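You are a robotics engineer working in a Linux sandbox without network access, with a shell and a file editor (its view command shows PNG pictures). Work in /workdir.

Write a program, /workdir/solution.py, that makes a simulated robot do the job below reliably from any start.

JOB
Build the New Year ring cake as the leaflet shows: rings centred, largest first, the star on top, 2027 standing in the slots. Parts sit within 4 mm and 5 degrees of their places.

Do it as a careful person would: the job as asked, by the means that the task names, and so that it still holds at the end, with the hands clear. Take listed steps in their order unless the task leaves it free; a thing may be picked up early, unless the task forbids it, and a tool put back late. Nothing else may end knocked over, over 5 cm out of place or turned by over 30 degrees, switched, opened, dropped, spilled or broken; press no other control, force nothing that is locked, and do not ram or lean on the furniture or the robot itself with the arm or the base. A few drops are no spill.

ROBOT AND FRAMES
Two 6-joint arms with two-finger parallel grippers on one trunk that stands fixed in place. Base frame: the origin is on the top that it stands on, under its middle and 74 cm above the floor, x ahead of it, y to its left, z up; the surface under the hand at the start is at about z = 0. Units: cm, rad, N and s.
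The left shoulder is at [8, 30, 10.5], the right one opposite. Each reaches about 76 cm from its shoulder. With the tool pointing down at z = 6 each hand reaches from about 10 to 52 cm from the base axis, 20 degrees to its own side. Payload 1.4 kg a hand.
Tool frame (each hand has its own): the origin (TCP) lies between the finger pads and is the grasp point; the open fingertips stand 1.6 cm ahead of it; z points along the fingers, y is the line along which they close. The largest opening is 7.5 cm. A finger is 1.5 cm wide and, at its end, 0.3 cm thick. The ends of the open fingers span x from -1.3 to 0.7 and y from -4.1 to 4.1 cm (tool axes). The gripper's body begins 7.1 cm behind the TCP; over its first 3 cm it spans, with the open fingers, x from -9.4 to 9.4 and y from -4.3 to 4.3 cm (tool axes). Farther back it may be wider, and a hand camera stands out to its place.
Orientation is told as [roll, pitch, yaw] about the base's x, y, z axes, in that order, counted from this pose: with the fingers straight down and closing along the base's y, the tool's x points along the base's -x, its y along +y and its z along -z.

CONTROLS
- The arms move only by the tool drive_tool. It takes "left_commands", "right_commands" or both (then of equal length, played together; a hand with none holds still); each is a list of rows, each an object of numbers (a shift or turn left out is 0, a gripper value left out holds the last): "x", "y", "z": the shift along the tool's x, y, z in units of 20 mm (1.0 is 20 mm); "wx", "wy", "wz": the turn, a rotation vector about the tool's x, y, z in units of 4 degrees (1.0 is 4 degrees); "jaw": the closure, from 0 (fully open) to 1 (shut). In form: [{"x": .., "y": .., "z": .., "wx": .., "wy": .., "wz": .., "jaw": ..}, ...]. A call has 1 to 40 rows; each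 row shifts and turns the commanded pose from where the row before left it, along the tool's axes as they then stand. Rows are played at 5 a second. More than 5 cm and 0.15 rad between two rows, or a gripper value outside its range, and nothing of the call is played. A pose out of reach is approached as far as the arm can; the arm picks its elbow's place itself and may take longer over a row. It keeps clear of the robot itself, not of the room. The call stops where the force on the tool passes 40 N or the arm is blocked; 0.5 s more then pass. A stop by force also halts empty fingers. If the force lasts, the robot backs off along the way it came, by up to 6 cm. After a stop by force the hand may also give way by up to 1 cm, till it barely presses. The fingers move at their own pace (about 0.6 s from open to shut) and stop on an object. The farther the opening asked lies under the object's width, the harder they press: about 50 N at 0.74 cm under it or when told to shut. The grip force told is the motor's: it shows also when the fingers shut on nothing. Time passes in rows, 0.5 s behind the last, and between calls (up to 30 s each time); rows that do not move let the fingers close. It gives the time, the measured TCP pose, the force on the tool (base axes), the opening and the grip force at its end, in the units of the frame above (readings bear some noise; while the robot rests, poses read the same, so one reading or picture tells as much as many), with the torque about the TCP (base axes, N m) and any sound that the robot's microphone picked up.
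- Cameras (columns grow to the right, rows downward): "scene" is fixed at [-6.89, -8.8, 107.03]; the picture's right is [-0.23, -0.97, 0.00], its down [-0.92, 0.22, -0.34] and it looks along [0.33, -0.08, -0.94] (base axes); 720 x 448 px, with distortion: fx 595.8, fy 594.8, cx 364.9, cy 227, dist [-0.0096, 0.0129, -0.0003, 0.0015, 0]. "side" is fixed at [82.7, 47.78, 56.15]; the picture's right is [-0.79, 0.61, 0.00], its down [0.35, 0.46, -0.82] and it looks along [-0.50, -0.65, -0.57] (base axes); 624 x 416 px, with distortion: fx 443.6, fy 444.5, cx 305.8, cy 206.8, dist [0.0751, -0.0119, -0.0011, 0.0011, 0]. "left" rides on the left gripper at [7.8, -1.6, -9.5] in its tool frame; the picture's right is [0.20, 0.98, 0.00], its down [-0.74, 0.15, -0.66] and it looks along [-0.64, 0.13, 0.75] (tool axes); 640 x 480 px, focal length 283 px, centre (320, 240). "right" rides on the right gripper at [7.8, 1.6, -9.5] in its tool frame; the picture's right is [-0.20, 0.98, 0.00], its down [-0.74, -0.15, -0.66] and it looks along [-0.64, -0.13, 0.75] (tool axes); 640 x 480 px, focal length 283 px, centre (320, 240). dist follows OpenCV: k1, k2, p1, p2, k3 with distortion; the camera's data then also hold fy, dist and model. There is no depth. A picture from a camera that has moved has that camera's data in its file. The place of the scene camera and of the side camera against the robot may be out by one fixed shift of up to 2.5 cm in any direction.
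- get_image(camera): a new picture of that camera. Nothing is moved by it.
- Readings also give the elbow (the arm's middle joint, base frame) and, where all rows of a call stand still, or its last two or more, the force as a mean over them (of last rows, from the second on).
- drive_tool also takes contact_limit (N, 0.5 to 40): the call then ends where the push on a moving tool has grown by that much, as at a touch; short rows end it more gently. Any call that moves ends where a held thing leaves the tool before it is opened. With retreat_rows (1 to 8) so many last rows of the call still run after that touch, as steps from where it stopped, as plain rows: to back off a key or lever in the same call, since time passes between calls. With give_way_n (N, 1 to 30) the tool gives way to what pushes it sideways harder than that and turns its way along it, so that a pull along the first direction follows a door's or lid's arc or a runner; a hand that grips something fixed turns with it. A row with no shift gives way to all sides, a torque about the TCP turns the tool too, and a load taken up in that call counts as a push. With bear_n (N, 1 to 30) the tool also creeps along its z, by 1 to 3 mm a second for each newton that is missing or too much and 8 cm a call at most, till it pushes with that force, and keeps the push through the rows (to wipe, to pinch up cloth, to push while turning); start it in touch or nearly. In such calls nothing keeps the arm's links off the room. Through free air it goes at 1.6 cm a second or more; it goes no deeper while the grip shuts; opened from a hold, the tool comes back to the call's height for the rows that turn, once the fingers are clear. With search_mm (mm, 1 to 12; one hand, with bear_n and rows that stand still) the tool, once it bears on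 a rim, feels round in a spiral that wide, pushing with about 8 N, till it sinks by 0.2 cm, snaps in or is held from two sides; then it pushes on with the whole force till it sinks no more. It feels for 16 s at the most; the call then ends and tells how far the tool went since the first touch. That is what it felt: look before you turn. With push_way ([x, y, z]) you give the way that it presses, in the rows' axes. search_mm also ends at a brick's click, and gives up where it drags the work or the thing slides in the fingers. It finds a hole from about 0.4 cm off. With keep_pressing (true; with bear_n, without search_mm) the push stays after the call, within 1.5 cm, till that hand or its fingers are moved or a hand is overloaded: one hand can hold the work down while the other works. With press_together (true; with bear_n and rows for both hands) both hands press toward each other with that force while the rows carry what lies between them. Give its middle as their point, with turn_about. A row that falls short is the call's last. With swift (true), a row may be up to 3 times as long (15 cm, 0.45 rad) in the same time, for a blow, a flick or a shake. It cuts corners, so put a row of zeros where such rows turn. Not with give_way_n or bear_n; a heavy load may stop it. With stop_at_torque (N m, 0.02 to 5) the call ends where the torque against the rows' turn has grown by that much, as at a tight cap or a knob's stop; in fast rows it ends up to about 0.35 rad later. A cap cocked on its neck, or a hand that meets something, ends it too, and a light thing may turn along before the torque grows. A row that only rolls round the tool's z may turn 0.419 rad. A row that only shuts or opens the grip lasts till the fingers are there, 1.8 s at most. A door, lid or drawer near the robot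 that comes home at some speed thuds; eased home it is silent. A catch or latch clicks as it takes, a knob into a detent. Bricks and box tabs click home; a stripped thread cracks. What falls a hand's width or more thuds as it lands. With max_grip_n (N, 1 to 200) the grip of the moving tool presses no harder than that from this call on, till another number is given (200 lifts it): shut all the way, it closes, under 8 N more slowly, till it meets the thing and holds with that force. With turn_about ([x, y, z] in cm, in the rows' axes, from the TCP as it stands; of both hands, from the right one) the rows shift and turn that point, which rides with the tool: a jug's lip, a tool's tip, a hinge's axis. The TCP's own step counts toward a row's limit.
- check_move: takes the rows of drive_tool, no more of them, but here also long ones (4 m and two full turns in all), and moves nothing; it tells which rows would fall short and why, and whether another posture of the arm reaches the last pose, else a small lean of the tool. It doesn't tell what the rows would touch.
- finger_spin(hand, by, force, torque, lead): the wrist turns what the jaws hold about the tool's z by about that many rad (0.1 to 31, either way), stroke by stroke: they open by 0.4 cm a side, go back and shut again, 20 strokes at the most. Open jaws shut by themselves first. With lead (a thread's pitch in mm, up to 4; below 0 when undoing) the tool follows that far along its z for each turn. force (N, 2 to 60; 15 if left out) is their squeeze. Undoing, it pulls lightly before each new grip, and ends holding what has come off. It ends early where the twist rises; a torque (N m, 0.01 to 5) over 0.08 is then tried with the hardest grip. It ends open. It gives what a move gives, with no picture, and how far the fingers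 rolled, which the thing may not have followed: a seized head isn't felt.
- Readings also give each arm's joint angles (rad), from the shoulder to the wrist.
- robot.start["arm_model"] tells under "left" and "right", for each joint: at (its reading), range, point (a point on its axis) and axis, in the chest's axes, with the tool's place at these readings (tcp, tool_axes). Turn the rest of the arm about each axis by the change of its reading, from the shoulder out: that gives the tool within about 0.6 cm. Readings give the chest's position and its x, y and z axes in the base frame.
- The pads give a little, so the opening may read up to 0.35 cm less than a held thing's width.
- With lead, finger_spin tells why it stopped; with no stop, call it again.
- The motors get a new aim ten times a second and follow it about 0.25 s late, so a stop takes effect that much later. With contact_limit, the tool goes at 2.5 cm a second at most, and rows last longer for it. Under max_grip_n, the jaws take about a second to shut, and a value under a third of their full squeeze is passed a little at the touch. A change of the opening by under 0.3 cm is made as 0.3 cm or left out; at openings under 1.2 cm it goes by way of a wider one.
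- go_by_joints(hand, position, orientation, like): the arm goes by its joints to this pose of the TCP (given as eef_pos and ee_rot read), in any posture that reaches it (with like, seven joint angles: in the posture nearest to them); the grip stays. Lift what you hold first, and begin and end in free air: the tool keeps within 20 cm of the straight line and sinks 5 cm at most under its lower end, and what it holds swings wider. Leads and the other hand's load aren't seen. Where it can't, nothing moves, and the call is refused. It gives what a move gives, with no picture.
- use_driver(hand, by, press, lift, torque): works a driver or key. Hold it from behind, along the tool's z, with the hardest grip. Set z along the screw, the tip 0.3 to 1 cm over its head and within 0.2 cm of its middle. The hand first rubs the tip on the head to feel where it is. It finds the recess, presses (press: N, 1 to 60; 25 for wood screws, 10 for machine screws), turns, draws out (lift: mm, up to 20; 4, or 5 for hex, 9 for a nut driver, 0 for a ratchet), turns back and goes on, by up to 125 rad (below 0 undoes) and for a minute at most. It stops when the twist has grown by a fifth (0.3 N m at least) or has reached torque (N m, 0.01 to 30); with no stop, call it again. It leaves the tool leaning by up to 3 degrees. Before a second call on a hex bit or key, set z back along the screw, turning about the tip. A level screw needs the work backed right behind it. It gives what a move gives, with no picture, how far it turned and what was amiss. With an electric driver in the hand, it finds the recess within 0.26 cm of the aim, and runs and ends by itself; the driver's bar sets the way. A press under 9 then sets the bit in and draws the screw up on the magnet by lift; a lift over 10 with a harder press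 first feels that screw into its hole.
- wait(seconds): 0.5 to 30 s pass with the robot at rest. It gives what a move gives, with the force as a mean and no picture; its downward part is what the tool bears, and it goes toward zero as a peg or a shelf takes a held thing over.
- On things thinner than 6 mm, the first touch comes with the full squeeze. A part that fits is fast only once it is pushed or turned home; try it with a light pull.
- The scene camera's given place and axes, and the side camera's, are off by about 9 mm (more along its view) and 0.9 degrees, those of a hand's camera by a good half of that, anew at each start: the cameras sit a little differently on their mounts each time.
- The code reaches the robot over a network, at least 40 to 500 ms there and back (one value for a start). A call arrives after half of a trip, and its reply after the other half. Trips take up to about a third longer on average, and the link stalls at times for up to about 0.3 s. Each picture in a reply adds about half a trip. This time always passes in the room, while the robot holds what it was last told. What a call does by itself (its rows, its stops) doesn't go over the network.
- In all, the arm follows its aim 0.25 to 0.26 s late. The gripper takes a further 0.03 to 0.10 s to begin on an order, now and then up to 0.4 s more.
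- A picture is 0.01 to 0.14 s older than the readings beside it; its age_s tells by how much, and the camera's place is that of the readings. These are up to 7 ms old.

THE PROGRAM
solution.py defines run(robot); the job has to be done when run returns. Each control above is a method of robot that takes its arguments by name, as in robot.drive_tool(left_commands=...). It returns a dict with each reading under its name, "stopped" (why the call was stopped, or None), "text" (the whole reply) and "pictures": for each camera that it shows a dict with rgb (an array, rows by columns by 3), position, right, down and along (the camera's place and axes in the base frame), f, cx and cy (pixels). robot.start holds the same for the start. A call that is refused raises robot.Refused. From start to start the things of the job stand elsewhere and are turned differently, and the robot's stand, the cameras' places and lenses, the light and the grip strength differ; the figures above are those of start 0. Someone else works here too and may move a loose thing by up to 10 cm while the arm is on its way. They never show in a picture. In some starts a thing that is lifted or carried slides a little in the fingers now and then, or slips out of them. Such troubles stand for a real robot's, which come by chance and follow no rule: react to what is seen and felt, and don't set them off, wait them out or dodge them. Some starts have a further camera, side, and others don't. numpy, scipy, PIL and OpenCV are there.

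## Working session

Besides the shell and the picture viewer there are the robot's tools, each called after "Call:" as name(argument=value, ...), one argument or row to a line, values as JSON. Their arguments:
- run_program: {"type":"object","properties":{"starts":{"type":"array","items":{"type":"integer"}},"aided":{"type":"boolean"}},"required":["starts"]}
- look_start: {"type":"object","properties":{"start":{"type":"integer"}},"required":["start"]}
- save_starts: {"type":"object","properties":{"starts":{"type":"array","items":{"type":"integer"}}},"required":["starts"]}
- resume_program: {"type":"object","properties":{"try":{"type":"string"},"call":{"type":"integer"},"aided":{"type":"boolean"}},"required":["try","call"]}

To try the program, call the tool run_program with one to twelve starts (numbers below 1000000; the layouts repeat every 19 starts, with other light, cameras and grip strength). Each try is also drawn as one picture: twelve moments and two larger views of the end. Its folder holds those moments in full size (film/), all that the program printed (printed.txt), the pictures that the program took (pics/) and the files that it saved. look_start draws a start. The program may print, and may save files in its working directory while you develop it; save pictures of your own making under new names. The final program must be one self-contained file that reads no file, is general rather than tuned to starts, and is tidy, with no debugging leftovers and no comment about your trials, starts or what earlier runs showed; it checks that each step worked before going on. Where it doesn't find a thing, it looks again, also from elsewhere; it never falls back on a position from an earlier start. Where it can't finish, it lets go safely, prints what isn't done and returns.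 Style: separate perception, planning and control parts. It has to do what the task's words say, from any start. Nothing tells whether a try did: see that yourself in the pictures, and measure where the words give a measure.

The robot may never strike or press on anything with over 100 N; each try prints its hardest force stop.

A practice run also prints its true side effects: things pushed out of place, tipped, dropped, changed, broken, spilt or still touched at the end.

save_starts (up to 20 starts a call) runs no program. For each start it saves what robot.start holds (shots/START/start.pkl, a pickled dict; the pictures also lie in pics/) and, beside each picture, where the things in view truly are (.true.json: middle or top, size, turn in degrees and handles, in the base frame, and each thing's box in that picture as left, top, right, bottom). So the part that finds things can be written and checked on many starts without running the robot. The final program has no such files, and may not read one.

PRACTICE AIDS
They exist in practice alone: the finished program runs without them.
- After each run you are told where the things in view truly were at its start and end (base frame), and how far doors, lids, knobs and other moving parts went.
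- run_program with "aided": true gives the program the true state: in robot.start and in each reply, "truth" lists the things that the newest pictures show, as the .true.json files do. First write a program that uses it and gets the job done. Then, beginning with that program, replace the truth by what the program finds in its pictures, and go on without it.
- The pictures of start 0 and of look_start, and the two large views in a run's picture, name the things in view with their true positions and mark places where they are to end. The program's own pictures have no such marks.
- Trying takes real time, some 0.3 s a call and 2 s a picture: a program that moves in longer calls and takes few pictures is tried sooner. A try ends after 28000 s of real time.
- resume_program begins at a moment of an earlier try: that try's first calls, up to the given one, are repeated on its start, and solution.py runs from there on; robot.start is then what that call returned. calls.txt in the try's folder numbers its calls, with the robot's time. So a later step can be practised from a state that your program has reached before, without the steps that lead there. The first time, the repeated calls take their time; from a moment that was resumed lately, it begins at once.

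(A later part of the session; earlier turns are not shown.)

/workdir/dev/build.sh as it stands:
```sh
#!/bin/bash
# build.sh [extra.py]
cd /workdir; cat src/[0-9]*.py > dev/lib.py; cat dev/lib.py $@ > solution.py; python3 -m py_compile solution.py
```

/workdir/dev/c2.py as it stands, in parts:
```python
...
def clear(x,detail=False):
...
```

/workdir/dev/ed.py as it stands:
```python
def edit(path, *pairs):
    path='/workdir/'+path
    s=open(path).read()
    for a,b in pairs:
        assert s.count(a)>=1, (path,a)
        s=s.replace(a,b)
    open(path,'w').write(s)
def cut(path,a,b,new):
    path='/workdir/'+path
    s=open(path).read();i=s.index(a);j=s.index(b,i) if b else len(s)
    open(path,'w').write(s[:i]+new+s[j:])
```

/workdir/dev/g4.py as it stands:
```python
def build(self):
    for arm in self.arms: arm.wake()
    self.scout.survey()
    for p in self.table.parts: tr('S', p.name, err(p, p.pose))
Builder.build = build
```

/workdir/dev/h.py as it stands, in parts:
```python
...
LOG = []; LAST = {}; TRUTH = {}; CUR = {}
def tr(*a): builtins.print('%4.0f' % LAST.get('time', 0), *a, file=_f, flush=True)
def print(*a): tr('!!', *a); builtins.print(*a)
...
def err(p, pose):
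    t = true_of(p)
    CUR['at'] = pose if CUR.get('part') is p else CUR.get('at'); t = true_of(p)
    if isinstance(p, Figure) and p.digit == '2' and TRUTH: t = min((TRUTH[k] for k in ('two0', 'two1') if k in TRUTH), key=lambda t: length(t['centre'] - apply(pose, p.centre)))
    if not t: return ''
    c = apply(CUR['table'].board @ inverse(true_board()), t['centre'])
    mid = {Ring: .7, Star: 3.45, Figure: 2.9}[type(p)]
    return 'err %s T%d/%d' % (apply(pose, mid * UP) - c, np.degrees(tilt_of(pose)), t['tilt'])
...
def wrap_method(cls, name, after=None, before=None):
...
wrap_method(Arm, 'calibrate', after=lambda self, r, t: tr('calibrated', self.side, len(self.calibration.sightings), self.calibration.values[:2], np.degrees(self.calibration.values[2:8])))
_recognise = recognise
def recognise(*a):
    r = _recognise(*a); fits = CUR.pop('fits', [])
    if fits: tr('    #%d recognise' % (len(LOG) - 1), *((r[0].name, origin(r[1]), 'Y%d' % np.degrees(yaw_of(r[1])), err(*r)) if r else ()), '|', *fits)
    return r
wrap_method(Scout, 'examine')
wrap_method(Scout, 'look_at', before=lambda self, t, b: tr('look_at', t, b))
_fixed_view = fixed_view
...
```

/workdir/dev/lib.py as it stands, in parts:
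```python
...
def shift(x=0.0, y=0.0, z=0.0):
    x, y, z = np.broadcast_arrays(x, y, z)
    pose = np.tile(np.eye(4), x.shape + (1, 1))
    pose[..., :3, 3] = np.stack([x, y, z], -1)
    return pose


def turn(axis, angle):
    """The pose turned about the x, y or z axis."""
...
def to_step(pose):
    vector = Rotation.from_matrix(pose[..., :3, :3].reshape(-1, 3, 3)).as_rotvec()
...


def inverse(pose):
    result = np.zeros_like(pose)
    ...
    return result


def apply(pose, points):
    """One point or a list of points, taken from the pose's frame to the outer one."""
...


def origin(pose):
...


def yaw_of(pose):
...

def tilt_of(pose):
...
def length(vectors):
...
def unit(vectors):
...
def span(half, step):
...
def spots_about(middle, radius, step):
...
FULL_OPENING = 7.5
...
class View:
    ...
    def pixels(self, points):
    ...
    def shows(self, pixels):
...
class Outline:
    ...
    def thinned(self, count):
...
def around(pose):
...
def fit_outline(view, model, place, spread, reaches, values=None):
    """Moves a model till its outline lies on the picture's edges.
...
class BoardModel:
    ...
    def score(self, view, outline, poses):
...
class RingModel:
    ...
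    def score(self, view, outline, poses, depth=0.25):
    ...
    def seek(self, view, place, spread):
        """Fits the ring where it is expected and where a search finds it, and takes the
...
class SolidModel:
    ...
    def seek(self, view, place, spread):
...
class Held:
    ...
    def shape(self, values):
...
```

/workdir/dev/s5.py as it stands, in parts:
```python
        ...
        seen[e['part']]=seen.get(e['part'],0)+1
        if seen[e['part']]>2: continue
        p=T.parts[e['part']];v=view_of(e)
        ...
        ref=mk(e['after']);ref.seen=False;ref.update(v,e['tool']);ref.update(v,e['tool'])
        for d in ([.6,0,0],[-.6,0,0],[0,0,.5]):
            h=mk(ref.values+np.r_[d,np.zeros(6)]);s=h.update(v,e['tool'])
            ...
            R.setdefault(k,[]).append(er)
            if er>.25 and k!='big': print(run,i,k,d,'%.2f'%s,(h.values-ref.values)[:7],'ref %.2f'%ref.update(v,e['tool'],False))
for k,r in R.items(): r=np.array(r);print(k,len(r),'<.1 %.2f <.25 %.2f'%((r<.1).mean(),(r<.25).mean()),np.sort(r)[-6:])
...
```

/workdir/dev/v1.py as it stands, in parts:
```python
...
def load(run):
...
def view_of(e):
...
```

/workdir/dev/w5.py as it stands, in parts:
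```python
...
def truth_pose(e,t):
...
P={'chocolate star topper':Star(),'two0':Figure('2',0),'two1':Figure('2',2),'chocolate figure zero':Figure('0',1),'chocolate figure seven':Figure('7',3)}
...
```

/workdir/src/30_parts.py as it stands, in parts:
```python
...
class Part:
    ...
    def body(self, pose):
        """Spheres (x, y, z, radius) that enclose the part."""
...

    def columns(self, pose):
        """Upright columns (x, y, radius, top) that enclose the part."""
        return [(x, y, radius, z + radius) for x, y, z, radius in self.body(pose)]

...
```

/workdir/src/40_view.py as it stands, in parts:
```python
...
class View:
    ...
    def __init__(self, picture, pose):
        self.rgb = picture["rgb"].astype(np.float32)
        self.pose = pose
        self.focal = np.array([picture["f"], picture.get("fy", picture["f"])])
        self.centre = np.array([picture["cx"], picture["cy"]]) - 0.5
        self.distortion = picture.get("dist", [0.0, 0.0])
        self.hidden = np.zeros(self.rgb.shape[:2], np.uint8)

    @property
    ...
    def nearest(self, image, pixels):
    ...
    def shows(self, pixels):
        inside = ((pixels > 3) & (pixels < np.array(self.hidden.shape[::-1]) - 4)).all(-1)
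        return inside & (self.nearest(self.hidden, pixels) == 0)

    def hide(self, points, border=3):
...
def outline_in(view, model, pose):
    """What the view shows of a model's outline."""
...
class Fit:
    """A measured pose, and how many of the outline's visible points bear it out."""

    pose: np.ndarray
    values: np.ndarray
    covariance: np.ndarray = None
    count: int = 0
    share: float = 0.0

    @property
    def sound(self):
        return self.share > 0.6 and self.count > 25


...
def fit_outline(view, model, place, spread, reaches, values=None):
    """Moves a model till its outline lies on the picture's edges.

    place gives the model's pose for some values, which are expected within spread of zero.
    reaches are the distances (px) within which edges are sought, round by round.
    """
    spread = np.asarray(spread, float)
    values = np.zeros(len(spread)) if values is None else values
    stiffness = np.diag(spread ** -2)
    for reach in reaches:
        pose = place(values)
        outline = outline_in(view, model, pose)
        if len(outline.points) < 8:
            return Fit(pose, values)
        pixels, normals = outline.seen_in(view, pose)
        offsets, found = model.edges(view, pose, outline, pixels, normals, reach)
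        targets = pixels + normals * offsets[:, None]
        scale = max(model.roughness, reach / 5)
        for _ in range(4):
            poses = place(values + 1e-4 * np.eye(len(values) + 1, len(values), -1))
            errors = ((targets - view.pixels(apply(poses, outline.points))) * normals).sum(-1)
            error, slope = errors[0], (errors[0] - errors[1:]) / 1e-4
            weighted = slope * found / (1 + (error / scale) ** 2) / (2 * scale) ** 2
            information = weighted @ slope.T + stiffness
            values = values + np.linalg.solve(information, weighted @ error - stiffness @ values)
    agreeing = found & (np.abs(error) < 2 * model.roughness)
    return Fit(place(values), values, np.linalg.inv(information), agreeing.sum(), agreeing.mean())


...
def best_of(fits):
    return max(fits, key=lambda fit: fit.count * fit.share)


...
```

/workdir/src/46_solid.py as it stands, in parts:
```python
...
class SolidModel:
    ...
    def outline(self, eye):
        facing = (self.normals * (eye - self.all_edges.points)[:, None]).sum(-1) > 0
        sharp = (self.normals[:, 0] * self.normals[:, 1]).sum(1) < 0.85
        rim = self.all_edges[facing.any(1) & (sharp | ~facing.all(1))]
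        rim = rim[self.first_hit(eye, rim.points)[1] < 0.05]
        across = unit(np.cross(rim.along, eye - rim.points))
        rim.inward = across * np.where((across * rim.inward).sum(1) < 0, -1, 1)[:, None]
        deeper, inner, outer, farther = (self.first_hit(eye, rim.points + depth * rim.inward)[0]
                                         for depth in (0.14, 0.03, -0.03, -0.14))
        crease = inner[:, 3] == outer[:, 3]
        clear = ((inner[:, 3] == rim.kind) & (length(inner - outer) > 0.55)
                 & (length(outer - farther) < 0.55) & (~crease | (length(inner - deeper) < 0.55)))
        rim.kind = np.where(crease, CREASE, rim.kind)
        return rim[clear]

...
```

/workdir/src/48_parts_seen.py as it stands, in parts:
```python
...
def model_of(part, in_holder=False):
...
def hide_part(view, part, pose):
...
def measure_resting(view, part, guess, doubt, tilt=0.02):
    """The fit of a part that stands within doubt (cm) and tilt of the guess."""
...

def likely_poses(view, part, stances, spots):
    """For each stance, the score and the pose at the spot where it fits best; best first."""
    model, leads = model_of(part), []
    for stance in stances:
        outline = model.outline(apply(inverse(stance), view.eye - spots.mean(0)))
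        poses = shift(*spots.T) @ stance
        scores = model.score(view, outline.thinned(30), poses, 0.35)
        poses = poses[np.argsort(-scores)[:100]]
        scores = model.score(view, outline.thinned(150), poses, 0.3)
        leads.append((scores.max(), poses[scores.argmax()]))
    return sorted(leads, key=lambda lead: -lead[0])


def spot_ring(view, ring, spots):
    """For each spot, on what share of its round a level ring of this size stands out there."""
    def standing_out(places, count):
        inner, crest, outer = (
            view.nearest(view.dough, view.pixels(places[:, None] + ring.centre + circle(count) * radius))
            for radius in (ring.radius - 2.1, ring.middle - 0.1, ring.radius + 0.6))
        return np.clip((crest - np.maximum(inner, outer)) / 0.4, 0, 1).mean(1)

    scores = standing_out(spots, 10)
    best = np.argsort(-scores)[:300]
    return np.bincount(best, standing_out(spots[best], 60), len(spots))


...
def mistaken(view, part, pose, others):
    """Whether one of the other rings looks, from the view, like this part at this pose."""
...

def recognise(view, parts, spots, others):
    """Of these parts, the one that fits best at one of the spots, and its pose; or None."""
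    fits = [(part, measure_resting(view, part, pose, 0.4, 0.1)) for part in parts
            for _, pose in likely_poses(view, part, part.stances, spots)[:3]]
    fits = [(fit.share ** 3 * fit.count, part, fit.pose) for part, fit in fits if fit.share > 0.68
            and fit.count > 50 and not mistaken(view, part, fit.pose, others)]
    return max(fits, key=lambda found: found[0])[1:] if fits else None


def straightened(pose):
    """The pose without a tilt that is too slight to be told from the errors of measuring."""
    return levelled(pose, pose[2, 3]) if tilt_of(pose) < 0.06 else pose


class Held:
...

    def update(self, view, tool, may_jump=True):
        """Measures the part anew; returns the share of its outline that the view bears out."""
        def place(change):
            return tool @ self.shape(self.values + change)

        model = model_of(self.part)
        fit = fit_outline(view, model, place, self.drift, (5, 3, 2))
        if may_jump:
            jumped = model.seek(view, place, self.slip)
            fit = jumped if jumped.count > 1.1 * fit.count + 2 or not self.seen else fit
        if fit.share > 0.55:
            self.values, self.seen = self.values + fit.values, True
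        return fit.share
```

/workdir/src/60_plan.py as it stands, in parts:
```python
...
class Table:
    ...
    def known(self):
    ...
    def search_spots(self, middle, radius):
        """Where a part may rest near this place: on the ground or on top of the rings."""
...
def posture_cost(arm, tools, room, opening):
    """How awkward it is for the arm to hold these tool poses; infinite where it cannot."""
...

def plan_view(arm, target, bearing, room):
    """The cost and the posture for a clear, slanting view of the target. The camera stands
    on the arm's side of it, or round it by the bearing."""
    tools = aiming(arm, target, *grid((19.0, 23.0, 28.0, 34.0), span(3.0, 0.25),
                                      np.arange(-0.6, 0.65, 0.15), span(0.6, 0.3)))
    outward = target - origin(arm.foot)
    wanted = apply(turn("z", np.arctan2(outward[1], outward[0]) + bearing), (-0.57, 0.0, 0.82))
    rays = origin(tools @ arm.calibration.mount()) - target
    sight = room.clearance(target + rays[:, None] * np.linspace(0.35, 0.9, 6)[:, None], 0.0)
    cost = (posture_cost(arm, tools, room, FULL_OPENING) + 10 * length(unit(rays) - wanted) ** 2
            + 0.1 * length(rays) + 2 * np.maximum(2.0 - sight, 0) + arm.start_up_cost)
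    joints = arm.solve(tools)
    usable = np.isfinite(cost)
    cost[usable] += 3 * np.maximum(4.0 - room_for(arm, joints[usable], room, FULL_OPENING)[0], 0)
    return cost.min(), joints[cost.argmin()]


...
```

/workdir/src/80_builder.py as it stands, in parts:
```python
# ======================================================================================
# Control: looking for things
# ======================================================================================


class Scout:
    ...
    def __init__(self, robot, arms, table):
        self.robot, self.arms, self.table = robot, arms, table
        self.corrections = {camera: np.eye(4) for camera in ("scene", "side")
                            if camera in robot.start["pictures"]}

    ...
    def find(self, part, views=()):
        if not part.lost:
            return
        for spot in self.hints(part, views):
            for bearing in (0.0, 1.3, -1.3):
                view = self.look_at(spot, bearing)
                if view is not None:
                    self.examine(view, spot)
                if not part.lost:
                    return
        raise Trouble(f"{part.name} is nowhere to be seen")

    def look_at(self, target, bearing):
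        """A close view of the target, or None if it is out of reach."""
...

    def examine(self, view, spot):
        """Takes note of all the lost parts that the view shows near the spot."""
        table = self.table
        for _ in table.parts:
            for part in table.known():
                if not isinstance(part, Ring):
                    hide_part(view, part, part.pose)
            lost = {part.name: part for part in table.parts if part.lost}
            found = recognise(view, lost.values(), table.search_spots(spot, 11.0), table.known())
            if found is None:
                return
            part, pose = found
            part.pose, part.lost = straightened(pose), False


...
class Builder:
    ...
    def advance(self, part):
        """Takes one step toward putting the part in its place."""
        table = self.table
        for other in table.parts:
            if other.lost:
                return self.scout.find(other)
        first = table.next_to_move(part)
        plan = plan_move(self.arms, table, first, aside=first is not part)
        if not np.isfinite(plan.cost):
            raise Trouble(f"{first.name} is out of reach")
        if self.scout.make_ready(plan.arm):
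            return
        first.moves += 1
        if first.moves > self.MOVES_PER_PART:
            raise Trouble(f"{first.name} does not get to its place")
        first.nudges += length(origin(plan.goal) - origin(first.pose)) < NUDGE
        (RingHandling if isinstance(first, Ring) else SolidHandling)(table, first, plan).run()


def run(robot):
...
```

View /workdir/v/a.png

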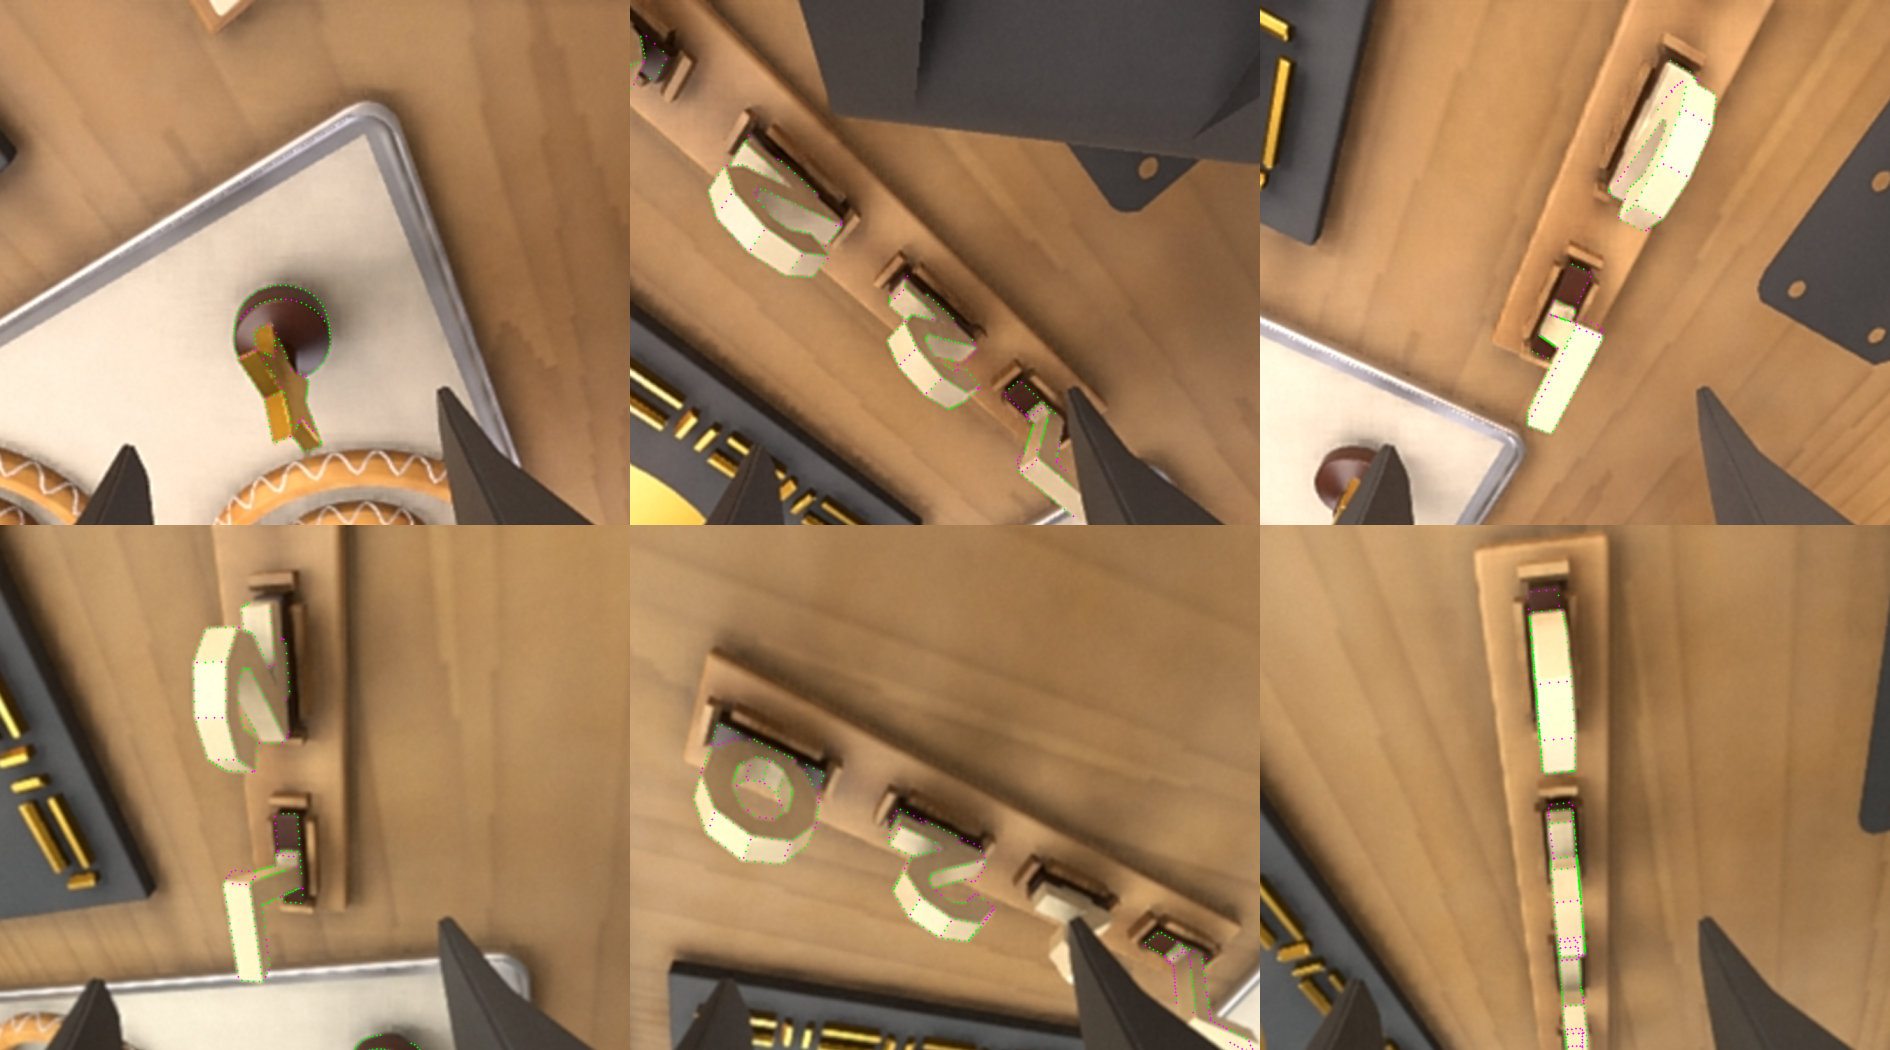

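```bash
cd /workdir/dev; cat > /tmp/e.py <<'E'
import sys; sys.path.insert(0,'/workdir/dev')
from ed import *
edit('src/46_solid.py',('.sum(1) < 0.85','.sum(1) < 0.6'),('(length(inner - outer) > 0.55)','(length(inner - outer) > 0.9)'),('farther) < 0.55)','farther) < 0.9)'),('deeper) < 0.55)','deeper) < 0.9)'))
cut('src/48_parts_seen.py','def recognise(','def straightened','''def evidence(views, part, pose):
    """In each view, by how many points the outline is borne out more than it is not."""
    model, spread = model_of(part, tilt_of(pose) < 0.5), [0.2] * 3 + [0.015] * 3
    fits = [fit_outline(view, model, around(pose), spread, (5, 3, 2)) for view in views]
    return np.array([fit.count * (1 - 0.5 / max(fit.share, 0.1)) for fit in fits])


def recognise(views, parts, spots, others):
    """Of these parts, the one that the views show best at one of the spots, with its pose.

    It has to be seen in two of them at least; else the result is None.
    """
    found = []
    for part in parts:
        for view in views[-2:]:
            for _, lead in likely_poses(view, part, part.stances, spots)[:3]:
                fit = measure_resting(view, part, lead, 0.4, 0.1)
                if fit.sound and not mistaken(view, part, fit.pose, others):
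                    support = evidence(views, part, fit.pose)
                    if np.sort(support)[-2] > 10 and support.sum() > 40:
                        found.append((support.sum(), part, fit.pose))
    return max(found, key=lambda entry: entry[0])[1:] if found else None


''')
E
python3 /tmp/e.py; ./build.sh; (python3 s5.py > /tmp/s5.txt &) ; cat > w6.py <<'E'
from w5 import *
for r in ('029_start15','029_start8','029_start11'):
    L=[e for e in load(r) if e['tag']=='look_at'];V=[view_of(e) for e in L];e=L[0]
    for k in list(P)[1:]:
        g=truth_pose(e,e['truth'][k]);o=[]
        for p in (P['two0'],P['chocolate figure zero'],P['chocolate figure seven']):
            for y in (0,np.pi):
                ev=evidence(V,p,g@turn('z',y));o.append('%s%s %4.0f'%(p.digit,'m' if y else ' ',ev.sum()))
        print(r,k[-5:],*o,evidence(V,P[k],g).round())
E
python3 w6.py; sleep 100; tail -30 /tmp/s5.txt | cut -c1-150
```

```text
029_start15 two0 2   118 2m   48 0   -41 0m  -41 7   -86 7m  -68 [-0. 46. 42. 30.]
029_start15 two1 2    55 2m   15 0    -3 0m   -3 7   -33 7m  -30 [-0. 50.  5. -0.]
029_start15  zero 2     4 2m   -1 0    22 0m   22 7   -16 7m  -28 [-0. 22. -0. -0.]
029_start15 seven 2  -100 2m  -84 0   -94 0m  -94 7    62 7m  -16 [-0. 19. 30. 14.]
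029_start8 two0 2   174 2m   34 0   -66 0m  -66 7   -98 7m -101 [-0. 52. 41. 38. -0. -0. -0. 14. 29.]
029_start8 two1 2   124 2m   22 0   -24 0m  -24 7   -40 7m  -69 [-0. -0.  5. 48. -0. -0. -0. 38. 34.]
029_start8  zero 2   -27 2m  -18 0   186 0m  186 7   -58 7m  -80 [ -0.  -0.  -0.  26.  -0.  -0.  -0.  60. 100.]
029_start8 seven 2  -178 2m -172 0  -221 0m -221 7   124 7m  -54 [41. 28.  9. 38. -0. -0. -0. 13. -5.]
029_start11 two0 2   116 2m   -3 0   -85 0m  -85 7  -122 7m -144 [43. 36. 37.]
029_start11 two1 2    61 2m  -10 0   -60 0m  -60 7   -45 7m  -86 [ 5. 15. 41.]
029_start11  zero 2   -10 2m   -5 0    36 0m   36 7   -38 7m  -44 [-0. -0. 36.]
029_start11 seven 2  -114 2m -142 0  -140 0m -140 7   116 7m  -20 [46. 34. 36.]
```

```bash
cd /workdir/dev; cat > /tmp/e.py <<'E'
import sys; sys.path.insert(0,'/workdir/dev')
from ed import *
cut('src/48_parts_seen.py','    found = []\n    for part in parts','    return max(found','''    found = []
    for part, view in itertools.product(parts, views[-2:]):
        leads = [pose for _, pose in likely_poses(view, part, part.stances, spots)[:3]]
        if isinstance(part, Figure):
            leads += [lead @ turn("z", np.pi) for lead in leads[:2]]
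        for lead in leads:
            fit = measure_resting(view, part, lead, 0.4, 0.1)
            if fit.sound and not mistaken(view, part, fit.pose, others):
                support = evidence(views, part, fit.pose)
                if np.sort(support)[-2] > 10 and support.sum() > 50:
                    found.append((support.sum(), part, fit.pose))
''')
edit('src/40_view.py',('self.share > 0.6 and','self.share > 0.55 and'))
edit('src/60_plan.py',('''def plan_view(arm, target, bearing, room):
    """The cost and the posture for a clear, slanting view of the target. The camera stands
    on the arm's side of it, or round it by the bearing."""''','''def plan_view(arm, target, eyes, room):
    """The cost and the posture for a clear, slanting view of the target, unlike those from
    the given eyes."""'''),
('''    outward = target - origin(arm.foot)
    wanted = apply(turn("z", np.arctan2(outward[1], outward[0]) + bearing), (-0.57, 0.0, 0.82))
''',''),
('''    cost = (posture_cost(arm, tools, room, FULL_OPENING) + 10 * length(unit(rays) - wanted) ** 2
            + 0.1 * length(rays) + 2 * np.maximum(2.0 - sight, 0) + arm.start_up_cost)
''','''    cost = (posture_cost(arm, tools, room, FULL_OPENING) + 3 * arm.start_up_cost
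            + 15 * (np.arccos(unit(rays)[:, 2]) - 0.55) ** 2 + 0.15 * length(rays)
            + 2 * np.maximum(2.0 - sight, 0)
            + sum(8 * np.exp(-(length(unit(rays) - unit(eye - target)) / 0.5) ** 2) for eye in eyes))
'''))
edit('src/80_builder.py',('''            for bearing in (0.0, 1.3, -1.3):
                view = self.look_at(spot, bearing)
                if view is not None:
                    self.examine(view, spot)
                if not part.lost:
                    return
''','''            eyes = []
            while len(eyes) < 3 and (view := self.look_at(spot, eyes)) is not None:
                eyes.append(view.eye)
                self.views.append(view)
                if len(eyes) > 1:
                    self.examine(spot)
                if not part.lost:
                    return
'''),('target, bearing','target, eyes'),
('''    def examine(self, view, spot):
        """Takes note of all the lost parts that the view shows near the spot."""''','''    def examine(self, spot):
        """Takes note of all the lost parts that the views show near the spot."""'''),
('''            for part in table.known():
                if not isinstance(part, Ring):
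                    hide''','''            for view, part in itertools.product(self.views, table.known()):
                if not isinstance(part, Ring):
                    hide'''),
('''            found = recognise(view, lost.values(), table.search_spots(spot, 11.0), table.known())
''','''            found = recognise(self.views, lost.values(), table.search_spots(spot, 11.0),
                              table.known())
'''),
('''        self.corrections = {camera''','''        self.views = []
        self.corrections = {camera'''),
('''        first.moves += 1
''','''        self.scout.views.clear()
        first.moves += 1
'''))
edit('dev/h.py',("tr('look_at', t, b)","tr('look_at', t, len(b))"),("'|', *fits)","'|', *CUR.pop('ev', []))"),
("_recognise = recognise\n","""_evidence = evidence
def evidence(v, p, pose):
    r = _evidence(v, p, pose); CUR.setdefault('ev', []).append('%s:%d' % (p.name.split()[-1], r.sum())); return r
_recognise = recognise
"""))
E
python3 /tmp/e.py; tail -30 /tmp/s5.txt | cut -c1-150
```

```text
(no output)
```

```bash
sleep 60; ps aux | grep s5.py | head -3; tail -40 /tmp/s5.txt | cut -c1-150
```

```text
agent     8737  0.0  0.0   4320  2652 ?        S    18:49   0:00 grep s5.py
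025_start6 83 small [-0.6, 0, 0] 0.58 [ 0.01  0.02  0.28  0.05  0.11 -0.03  0.  ] ref 0.79
025_start6 84 small [0.6, 0, 0] 0.62 [ 0.15  0.04  0.36  0.07  0.14 -0.01  0.01] ref 0.74
025_start6 84 small [-0.6, 0, 0] 0.62 [-0.12  0.06  0.28  0.07  0.15 -0.03  0.03] ref 0.73
025_start6 84 small [0, 0, 0.5] 0.63 [ 0.11  0.02  0.43  0.06  0.15 -0.03  0.01] ref 0.74
025_start6 97 small [0, 0, 0.5] 0.56 [-0.26  0.02  0.55 -0.04 -0.18 -0.02 -0.01] ref 0.90
025_start6 98 small [0.6, 0, 0] 0.63 [-0.14  0.03  0.52 -0.02 -0.21 -0.01  0.02] ref 0.72
025_start6 98 small [-0.6, 0, 0] 0.68 [-0.3   0.05  0.64 -0.03 -0.2  -0.01  0.01] ref 0.72
025_start6 98 small [0, 0, 0.5] 0.67 [-0.31  0.06  0.65 -0.03 -0.2  -0.01  0.01] ref 0.72
025_start6 118 fig [-0.6, 0, 0] 0.42 [-0.6  0.   0.   0.   0.   0.   0. ] ref 0.83
025_start6 118 fig [0, 0, 0.5] 0.88 [ 0.07 -0.02  0.47 -0.01 -0.02 -0.01 -0.  ] ref 0.85
025_start6 119 fig [0, 0, 0.5] 0.74 [ 0.07 -0.02  0.48 -0.01 -0.02 -0.01 -0.  ] ref 0.83
025_start6 153 fig [0, 0, 0.5] 0.53 [0.  0.  0.5 0.  0.  0.  0. ] ref 0.79
025_start6 171 fig [0.6, 0, 0] 0.53 [0.6 0.  0.  0.  0.  0.  0. ] ref 0.73
025_start6 171 fig [-0.6, 0, 0] 0.54 [-0.6  0.   0.   0.   0.   0.   0. ] ref 0.74
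026_start7 104 small [-0.6, 0, 0] 0.67 [ 0.11 -0.01  0.48  0.    0.16 -0.    0.02] ref 0.87
026_start7 104 small [0, 0, 0.5] 0.68 [ 0.22 -0.02  0.56  0.    0.16 -0.    0.01] ref 0.87
026_start7 119 small [-0.6, 0, 0] 0.68 [-0.26  0.04  0.58 -0.02 -0.2  -0.01  0.01] ref 0.79
026_start7 120 small [0.6, 0, 0] 0.63 [ 0.19 -0.    0.28 -0.02 -0.22 -0.01  0.04] ref 0.82
026_start7 120 small [-0.6, 0, 0] 0.68 [-0.18  0.04  0.52 -0.02 -0.2  -0.    0.03] ref 0.82
026_start7 120 small [0, 0, 0.5] 0.69 [-0.2   0.04  0.54 -0.02 -0.2  -0.    0.02] ref 0.82
026_start9 136 small [-0.6, 0, 0] 0.63 [-0.19  0.03  0.54 -0.01 -0.15 -0.    0.  ] ref 0.86
026_start9 136 small [0, 0, 0.5] 0.59 [-0.21  0.03  0.57 -0.   -0.15 -0.    0.  ] ref 0.86
026_start9 143 small [-0.6, 0, 0] 0.54 [-0.6  0.   0.   0.   0.   0.   0. ] ref 0.90
026_start9 143 small [0, 0, 0.5] 0.60 [ 0.33 -0.05  0.67  0.01  0.2  -0.01  0.  ] ref 0.90
026_start9 144 small [0, 0, 0.5] 0.67 [ 0.29 -0.04  0.64  0.01  0.2  -0.    0.01] ref 0.81
026_start9 160 fig [0, 0, 0.5] 0.68 [-0.14  0.01  0.44  0.01  0.01 -0.01  0.  ] ref 0.71
026_start9 171 fig [0, 0, 0.5] 0.63 [-0.02  0.01  0.49  0.   -0.01 -0.   -0.  ] ref 0.72
big 168 <.1 0.98 <.25 0.99 [0.07 0.07 0.07 0.12 0.39 0.48]
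small 60 <.1 0.65 <.25 0.68 [0.61 0.64 0.7  0.7  0.72 0.74]
star 18 <.1 0.83 <.25 1.00 [0.06 0.07 0.09 0.1  0.14 0.15]
fig 36 <.1 0.36 <.25 0.78 [0.48 0.49 0.5  0.6  0.6  0.6 ]
143.70496273040771
```

```bash
cd /workdir/dev; cat > /tmp/e.py <<'E'
import sys; sys.path.insert(0,'/workdir/dev')
from ed import *
edit('src/48_parts_seen.py',('''            jumped = model.seek(view, place, self.slip)
            fit = jumped if jumped.count > 1.1 * fit.count + 2 or not self.seen else fit
''','''            jumped = best_of([model.seek(view, place, self.slip), *self.slid(view, model, place)])
            fit = jumped if jumped.support > 1.03 * fit.support + 3 or not self.seen else fit
'''),('fit.share > 0.55:','fit.share > 0.5:'),
('''    def update(self, view''','''    def slid(self, view, model, place):
        """Fits that start from slides along the pads: the best one for each height."""
        outline = outline_in(view, model, place(0 * self.values))
        for height in span(0.5, 0.25) if len(outline.points) > 8 else ():
            slides = np.zeros((25, len(self.values)))
            slides[:, 0], slides[:, 2] = np.linspace(-1.2, 1.2, 25), height
            lead = slides[model.score(view, outline, place(slides)).argmax()]
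            fit = fit_outline(view, model, lambda change: place(lead + change), 2 * self.drift,
                              (4, 3, 2, 2))
            fit.values = fit.values + lead
            yield fit

    def update(self, view'''))
edit('src/40_view.py',('''    share: float = 0.0
''','''    share: float = 0.0
    support: float = 0.0
'''),('''    return Fit(place(values), values, np.linalg.inv(information), agreeing.sum(), agreeing.mean())
''','''    closeness = found / (1 + (error / model.roughness / 1.5) ** 2)
    return Fit(place(values), values, np.linalg.inv(information), agreeing.sum(), agreeing.mean(),
               closeness.sum() * closeness.mean())
'''),('key=lambda fit: fit.count * fit.share)','key=lambda fit: fit.support)'))
E
python3 /tmp/e.py; ./build.sh dev/h.py dev/g4.py; sed -i "s/        if seen\[e\['part'\]\]>2: continue/        if seen[e['part']]>2 or (e['part']<7 and i%3): continue/; s/\[0,0,.5\]):/[0,0,.5],[0,0,0]):/; s/if er>.25 and k!='big'/if er>.25/" s5.py; OMP_NUM_THREADS=1 python3 s5.py | cut -c1-150
```

```text
025_start6 145 fig [-0.6, 0, 0] 0.76 [ 0.27 -0.05 -0.46 -0.    0.02  0.01 -0.  ] ref 0.80
025_start6 171 fig [0.6, 0, 0] 0.70 [ 0.18 -0.05 -0.48 -0.    0.01  0.01 -0.  ] ref 0.67
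026_start9 160 fig [0, 0, 0.5] 0.70 [-0.16  0.01  0.43  0.01  0.01 -0.01 -0.  ] ref 0.68
026_start9 161 fig [0.6, 0, 0] 0.71 [-0.28  0.03  0.48  0.   -0.02 -0.01  0.  ] ref 0.69
026_start9 161 fig [-0.6, 0, 0] 0.71 [-0.28  0.03  0.48  0.   -0.02 -0.01  0.  ] ref 0.69
026_start9 161 fig [0, 0, 0.5] 0.71 [-0.27  0.03  0.46  0.   -0.02 -0.01  0.  ] ref 0.69
big 76 <.1 0.99 <.25 1.00 [0.04 0.05 0.06 0.06 0.09 0.12]
small 80 <.1 0.90 <.25 1.00 [0.11 0.16 0.16 0.16 0.23 0.23]
star 24 <.1 1.00 <.25 1.00 [0.04 0.05 0.06 0.08 0.08 0.08]
fig 48 <.1 0.67 <.25 0.88 [0.46 0.51 0.54 0.54 0.55 0.56]
125.84691786766052
```

Call:
run_program(
  starts=[15,12],
  aided=true,
)

```text
start 15: the program ran to its end; ended at 185 s after 43 calls; force stops 0; side effects: none; picture: runs/030_start15/film.png
truly, at the start (base frame, cm): slate cake board middle [36.5, -26.0, 1.0], turned -90.0 degrees; almond ring middle [24.3, 8.5, 1.1], turned -92.0 degrees; almond ring middle [31.6, -62.2, 1.1], turned -91.0 degrees; almond ring middle [40.2, -3.7, 1.1], turned -92.0 degrees; almond ring middle [18.4, -49.3, 1.1], turned -91.0 degrees; almond ring middle [12.6, -63.9, 1.1], turned -91.0 degrees; almond ring middle [43.7, 11.0, 1.1], turned -92.0 degrees; almond ring middle [24.3, 8.5, 1.1], turned -92.0 degrees; almond ring middle [31.6, -62.2, 1.1], turned -91.0 degrees; almond ring middle [40.2, -3.7, 1.1], turned -92.0 degrees; almond ring middle [18.4, -49.3, 1.1], turned -91.0 degrees; chocolate star topper middle [20.0, -6.4, 3.9], turned -92.0 degrees; chocolate figure two middle [15.9, -22.8, 3.7], turned -87.0 degrees; chocolate figure zero middle [16.5, -34.8, 3.7], turned -87.0 degrees; chocolate figure two middle [16.2, -28.8, 3.7], turned -87.0 degrees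; chocolate figure seven middle [15.7, -16.9, 3.7], turned -87.0 degrees
truly, at the end (base frame, cm): slate cake board middle [36.5, -26.0, 1.0], turned -90.0 degrees; almond ring middle [24.3, 8.5, 1.1], turned -92.0 degrees; almond ring middle [31.6, -62.2, 1.1], turned -91.0 degrees; almond ring middle [40.2, -3.7, 1.1], turned -92.0 degrees; almond ring middle [18.4, -49.3, 1.1], turned -91.0 degrees; almond ring middle [12.6, -63.9, 1.1], turned -91.0 degrees; almond ring middle [43.7, 11.0, 1.1], turned -92.0 degrees; almond ring middle [24.3, 8.5, 1.1], turned -92.0 degrees; almond ring middle [31.6, -62.2, 1.1], turned -91.0 degrees; almond ring middle [40.2, -3.7, 1.1], turned -92.0 degrees; almond ring middle [18.4, -49.3, 1.1], turned -91.0 degrees; chocolate star topper middle [20.0, -6.4, 3.9], turned -92.0 degrees; chocolate figure two middle [15.9, -22.8, 3.7], turned -87.0 degrees; chocolate figure zero middle [16.5, -34.8, 3.7], turned -87.0 degrees; chocolate figure two middle [16.2, -28.8, 3.7], turned -87.0 degrees; chocolate figure seven middle [15.7, -16.9, 3.7], turned -87.0 degrees

start 12: the program ran to its end; ended at 184 s after 39 calls; force stops 0; side effects: none; picture: runs/030_start12/film.png
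truly, at the start (base frame, cm): slate cake board middle [39.7, -21.0, 1.0], turned -92.0 degrees; almond ring middle [30.2, 12.5, 1.1], turned -90.0 degrees; almond ring middle [48.1, -61.1, 1.1], turned -103.0 degrees; almond ring middle [46.5, 1.0, 1.1], turned -90.0 degrees; almond ring middle [37.8, -45.9, 1.1], turned -103.0 degrees; almond ring middle [29.1, -59.0, 1.1], turned -103.0 degrees; almond ring middle [49.5, 15.8, 1.1], turned -90.0 degrees; almond ring middle [30.2, 12.5, 1.1], turned -90.0 degrees; almond ring middle [48.1, -61.1, 1.1], turned -103.0 degrees; almond ring middle [46.5, 1.0, 1.1], turned -90.0 degrees; almond ring middle [37.8, -45.9, 1.1], turned -103.0 degrees; chocolate star topper middle [26.5, -2.5, 3.9], turned -90.0 degrees; chocolate figure two middle [19.6, -17.8, 3.7], turned -89.0 degrees; chocolate figure zero middle [19.8, -29.8, 3.7], turned -89.0 degrees; chocolate figure two middle [19.7, -23.7, 3.7], turned -89.0 degrees; chocolate figure seven middle [19.5, -11.8, 3.7], turned -89.0 degrees
truly, at the end (base frame, cm): slate cake board middle [39.7, -21.0, 1.0], turned -92.0 degrees; almond ring middle [30.2, 12.5, 1.1], turned -90.0 degrees; almond ring middle [48.1, -61.1, 1.1], turned -103.0 degrees; almond ring middle [46.5, 1.0, 1.1], turned -90.0 degrees; almond ring middle [37.8, -45.9, 1.1], turned -103.0 degrees; almond ring middle [29.1, -59.0, 1.1], turned -103.0 degrees; almond ring middle [49.5, 15.8, 1.1], turned -90.0 degrees; almond ring middle [30.2, 12.5, 1.1], turned -90.0 degrees; almond ring middle [48.1, -61.1, 1.1], turned -103.0 degrees; almond ring middle [46.5, 1.0, 1.1], turned -90.0 degrees; almond ring middle [37.8, -45.9, 1.1], turned -103.0 degrees; chocolate star topper middle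 [26.5, -2.5, 3.9], turned -90.0 degrees; chocolate figure two middle [19.6, -17.8, 3.7], turned -89.0 degrees; chocolate figure zero middle [19.8, -29.8, 3.7], turned -89.0 degrees; chocolate figure two middle [19.7, -23.7, 3.7], turned -89.0 degrees; chocolate figure seven middle [19.5, -11.8, 3.7], turned -89.0 degrees
```

```bash
cd /workdir; for d in runs/030*; do echo == $d; cut -c1-220 $d/trace.txt | grep -v ' S .*ring' | grep -v END; done
```

```text
== runs/030_start12
  14 look_at [26.4 -2.4  0.4] 0
  55 calibrated right 9 [ 1.77 -0.05] [ 1.75 -0.44  0.61  0.91  1.65 -1.77]
  55 look_at [26.4 -2.4  0.4] 0
  62 look_at [26.4 -2.4  0.4] 1
  67     #11 recognise the star [26.86 -2.43  0.42] Y-177 err [ 0.06  0.05 -0.03] T0/0 | star:117 star:118 star:114 star:116 star:116 star:118 2:-8 2:32 2:28 0:73 0:73 0:33 0:33 0:33 0:33 7:5 7:-4 7:38 7:35 7:35 7:38
  67     #11 recognise | 2:-8 2:32 2:28 0:73 0:73 0:33 0:33 0:33 0:33 7:5 7:-4 7:38 7:35 7:35 7:38
  67 look_at [ 20.4 -12.    0.4] 0
 101 look_at [ 20.4 -12.    0.4] 1
 107     #13 recognise a figure 2 [ 20.56 -17.78   0.64] Y2 err [ 0.15  0.2  -0.16] T0/0 | 2:105 2:107 2:107 2:105 2:98 2:90 2:98 0:39 0:39 7:90 7:77 7:-59 7:95 7:92 7:97
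 107     #13 recognise a figure 7 [ 20.06 -11.91   0.72] Y1 err [-0.04  0.09 -0.08] T0/0 | 7:71 7:68 7:74 7:69 7:86
 107     #13 recognise |
 107 look_at [ 20.4 -12.    0.4] 2
 140     #14 recognise | 0:-36 0:-29
 140 look_at [ 20.8 -23.2   0.4] 0
 156 look_at [ 20.8 -23.2   0.4] 1
 161     #16 recognise a figure 2 [ 20.69 -23.73   0.87] Y0 err [0.   0.14 0.07] T0/0 | 2:185 2:185 2:184 2:224 2:72 2:72 0:176 0:176 0:59 0:176 0:176
 161     #16 recognise a figure 0 [ 20.76 -29.94   0.51] Y1 err [-0.24  0.05 -0.29] T0/0 | 0:164 0:164 0:46 0:164 0:164
 161 S the star err [ 0.04  0.05 -0.03] T0/0
 161 S a figure 2 err [-0.02  0.15  0.07] T0/0
 161 S a figure 0 err [-0.24  0.04 -0.29] T0/0
 161 S a figure 2 err [ 0.14  0.21 -0.16] T0/0
 161 S a figure 7 err [-0.06  0.09 -0.08] T0/0
 184 cpu 117
== runs/030_start15
  13 look_at [17.2 -7.2  0.4] 0
  48 calibrated right 9 [-3.25 -0.4 ] [ 0.51 -0.59  0.45 -3.24  1.08 -4.44]
  48 look_at [17.2 -7.2  0.4] 0
  56 look_at [17.2 -7.2  0.4] 1
  61     #11 recognise the star [17.83 -6.88  0.48] Y178 err [0.04 0.27 0.03] T0/0 | star:107 star:106 star:106 star:105 star:104 star:106 2:20 2:23 2:-10 0:-25 7:-10 7:2 7:-48 7:-40 7:58 7:15 7:59
  61     #11 recognise | 2:20 2:23 2:-34 2:-10 0:-48 0:-48 0:-25 7:-10 7:2 7:58 7:15 7:59
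  61 look_at [ 14.  -24.4   0.4] 0
  97 look_at [ 14.  -24.4   0.4] 1
 102     #13 recognise a figure 7 [ 13.63 -17.76   0.58] Y3 err [ 0.04 -0.05 -0.22] T0/0 | 2:93 2:93 2:4 2:7 2:11 2:61 2:-74 2:61 2:11 0:-41 7:94 7:98 7:-52 7:-1
 102     #13 recognise a figure 2 [ 13.84 -23.69   0.75] Y3 err [ 0.02 -0.11 -0.05] T0/0 | 2:79 2:88 2:-1 2:-1 2:7 2:52 2:-57 2:52 2:7
 102     #13 recognise a figure 2 [ 14.28 -29.49   0.51] Y2 err [ 0.13  0.1  -0.29] T0/0 | 2:39 2:25 2:70 2:-31 0:-6
 102     #13 recognise | 0:-41
 102 look_at [ 28.8 -61.2   0.4] 0
 137 look_at [ 28.8 -61.2   0.4] 1
 142     #15 recognise |
 142 look_at [ 28.8 -61.2   0.4] 2
 156     #16 recognise |
 156 look_at [ 14.8 -36.4   0.4] 0
 165 look_at [ 14.8 -36.4   0.4] 1
 171     #18 recognise a figure 0 [ 14.52 -35.57   0.53] Y-177 err [ 0.03  0.07 -0.27] T0/0 | 0:112 0:44 0:117 0:50 0:50 0:117
 171 S the star err [0.02 0.31 0.03] T0/0
 171 S a figure 2 err [ 0.12  0.13 -0.29] T0/0
 171 S a figure 0 err [ 0.02  0.05 -0.27] T0/0
 171 S a figure 2 err [ 0.02 -0.07 -0.05] T0/0
 171 S a figure 7 err [ 0.05 -0.03 -0.22] T0/0
 185 cpu 109
```

```bash
cd /workdir/dev; cat > /tmp/e.py <<'E'
import sys; sys.path.insert(0,'/workdir/dev')
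from ed import *
cut('src/48_parts_seen.py','def likely_poses(','def spot_ring','''def likely_poses(view, part, spots):
    """The few unlike poses, of the part's stances at these spots, that score best."""
    model, poses, scores = model_of(part), [], []
    spots = spots[view.shows(view.pixels(spots + part.centre))]
    for stance in part.stances if len(spots) else ():
        outline = model.outline(apply(inverse(stance), view.eye - spots.mean(0)))
        tried = shift(*spots.T) @ stance
        poses.append(tried[np.argsort(-model.score(view, outline.thinned(24), tried, 0.35))[:40]])
        scores.append(model.score(view, outline.thinned(150), poses[-1], 0.3))
    leads = []
    for pose in np.concatenate(poses)[np.argsort(-np.concatenate(scores))] if poses else ():
        if all(part.distance(pose, lead) > 1.2 for lead in leads):
            leads.append(pose)
        if len(leads) == 4:
            break
    return leads


''')
cut('src/48_parts_seen.py','def recognise(','def straightened','''def recognise(views, parts, spots, others):
    """The parts and poses near the spots that two views at least bear out, the surest first."""
    found = []
    for part, view in itertools.product(parts, views[-2:]):
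        fits = [measure_resting(view, part, lead, 0.4, 0.1)
                for lead in likely_poses(view, part, spots)]
        if isinstance(part, Figure):
            fits += [measure_resting(view, part, fit.pose @ turn("z", np.pi), 0.2, 0.05)
                     for fit in fits if fit.sound]
        for fit in fits:
            if fit.sound and not mistaken(view, part, fit.pose, others):
                support = evidence(views, part, fit.pose)
                if support.sum() - support.max() > 20:
                    found.append((support.sum(), part, fit.pose))
    return [entry[1:] for entry in sorted(found, key=lambda entry: -entry[0])]


''')
edit('src/30_parts.py',('''    def columns(self, pose):
        """Upright''','''    def distance(self, pose, other):
        """How unlike two poses of the part are: in cm, with a turn counted by its reach."""
        steps = to_step(inverse(pose @ self.symmetries) @ other)
        return (length(apply(pose, self.centre) - apply(other, self.centre))
                + self.radius * length(steps[:, 3:]).min())

    def columns(self, pose):
        """Upright'''))
cut('src/80_builder.py','''        for _ in table.parts:
            for view, part''','''

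# ======================================================================================
# Control: the job''','''        for view, part in itertools.product(self.views, table.known()):
            if not isinstance(part, Ring):
                hide_part(view, part, part.pose)
        kinds = {part.name: part for part in table.parts if part.lost}.values()
        taken = []
        for kind, pose in recognise(self.views, kinds, table.search_spots(spot, 11.0), table.known()):
            part = next((part for part in table.parts if part.lost and part.name == kind.name), None)
            if part and not any(part.clashes(pose, other) for other in taken):
                part.pose, part.lost = straightened(pose), False
                taken.append(part)
''')
edit('src/30_parts.py',('''    def columns(self, pose):
        """Upright''','''    def clashes(self, pose, other):
        """Whether the part, at this pose, would be in the same space as the other."""
        apart = length(self.body(pose)[:, None, :3] - other.body(other.pose)[:, :3])
        return (apart.min(1) < 1.0).mean() > 0.3

    def columns(self, pose):
        """Upright'''))
edit('dev/h.py',("""    if fits: tr('    #%d recognise' % (len(LOG) - 1), *((r[0].name, origin(r[1]), 'Y%d' % np.degrees(yaw_of(r[1])), err(*r)) if r else ()), '|', *CUR.pop('ev', []))""",
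"""    CUR['lost'] = [p for p in CUR['table'].parts if p.lost]; tr('    #%d recognise' % (len(LOG) - 1), *CUR.pop('ev', []))"""),
("wrap_method(Scout, 'examine')","wrap_method(Scout, 'examine', after=lambda *a: [tr('      found', p.name, origin(p.pose), 'Y%d' % np.degrees(yaw_of(p.pose)), err(p, p.pose)) for p in CUR['lost'] if not p.lost])"))
E
python3 /tmp/e.py; ./build.sh dev/h.py; cat > w7.py <<'E'
from w5 import *
import cProfile,pstats
L=[e for e in load('030_start15') if e['tag']=='look_at'];V=[view_of(e) for e in L[:4]]
def f():
    for p,pose in recognise(V,[P[k] for k in P if k!='two1'],spots_about(np.array([14,-24.4,.6]),11,.45),[]): print(p.name,origin(pose),np.degrees(yaw_of(pose)).round(),evidence(V,p,pose).round())
cProfile.run('f()','/tmp/p');pstats.Stats('/tmp/p').sort_stats('tottime').print_stats(9)
E
python3 w7.py | cut -c1-150 | grep -v '^$'
```

```text
a figure 7 [ 13.64 -17.76   0.57] 3.0 [ 6. 51. 27. 12.]
a figure 2 [ 13.86 -23.69   0.72] 3.0 [-0. 12. 52. 30.]
a figure 2 [ 13.93 -23.74   0.68] 2.0 [-0.  8. 37. 28.]
Thu Dec 31 18:58:17 2026    /tmp/p
         2494543 function calls (2494061 primitive calls) in 21.630 seconds
   Ordered by: internal time
   List reduced from 319 to 9 due to restriction <9>
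   ncalls  tottime  percall  cumtime  percall filename:lineno(function)
    35312    3.858    0.000    3.934    0.000 /workdir/dev/lib.py:67(apply)
    16828    3.257    0.000    5.459    0.000 /workdir/dev/lib.py:605(pixels)
    78219    3.075    0.000    3.075    0.000 {method 'reduce' of 'numpy.ufunc' objects}
    14282    1.583    0.000    2.519    0.000 /workdir/dev/lib.py:618(nearest)
     7450    1.060    0.000    2.919    0.000 /workdir/dev/lib.py:1111(first_hit)
     1530    1.045    0.001    1.679    0.001 /workdir/dev/lib.py:601(edge_match)
    14900    1.029    0.000    1.029    0.000 {method 'reduceat' of 'numpy.ufunc' objects}
     8206    0.946    0.000    4.562    0.001 /workdir/dev/lib.py:625(shows)
    15812    0.487    0.000    1.149    0.000 /workdir/dev/lib.py:613(indices)
```

```bash
cd /workdir/dev; python3 - <<'E'
from ed import *
edit('src/40_view.py',('''        inside = ((pixels > 3) & (pixels < np.array(self.hidden.shape[::-1]) - 4)).all(-1)
        return inside & (self.nearest(self.hidden, pixels) == 0)
''','''        return self.nearest(self.hidden, pixels) == 0
'''),('''        self.hidden = np.zeros(self.rgb.shape[:2], np.uint8)
''','''        self.hidden = np.ones(self.rgb.shape[:2], np.uint8)
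        self.hidden[4:-4, 4:-4] = 0
'''))
E
./build.sh dev/h.py
```

```text
(no output)
```

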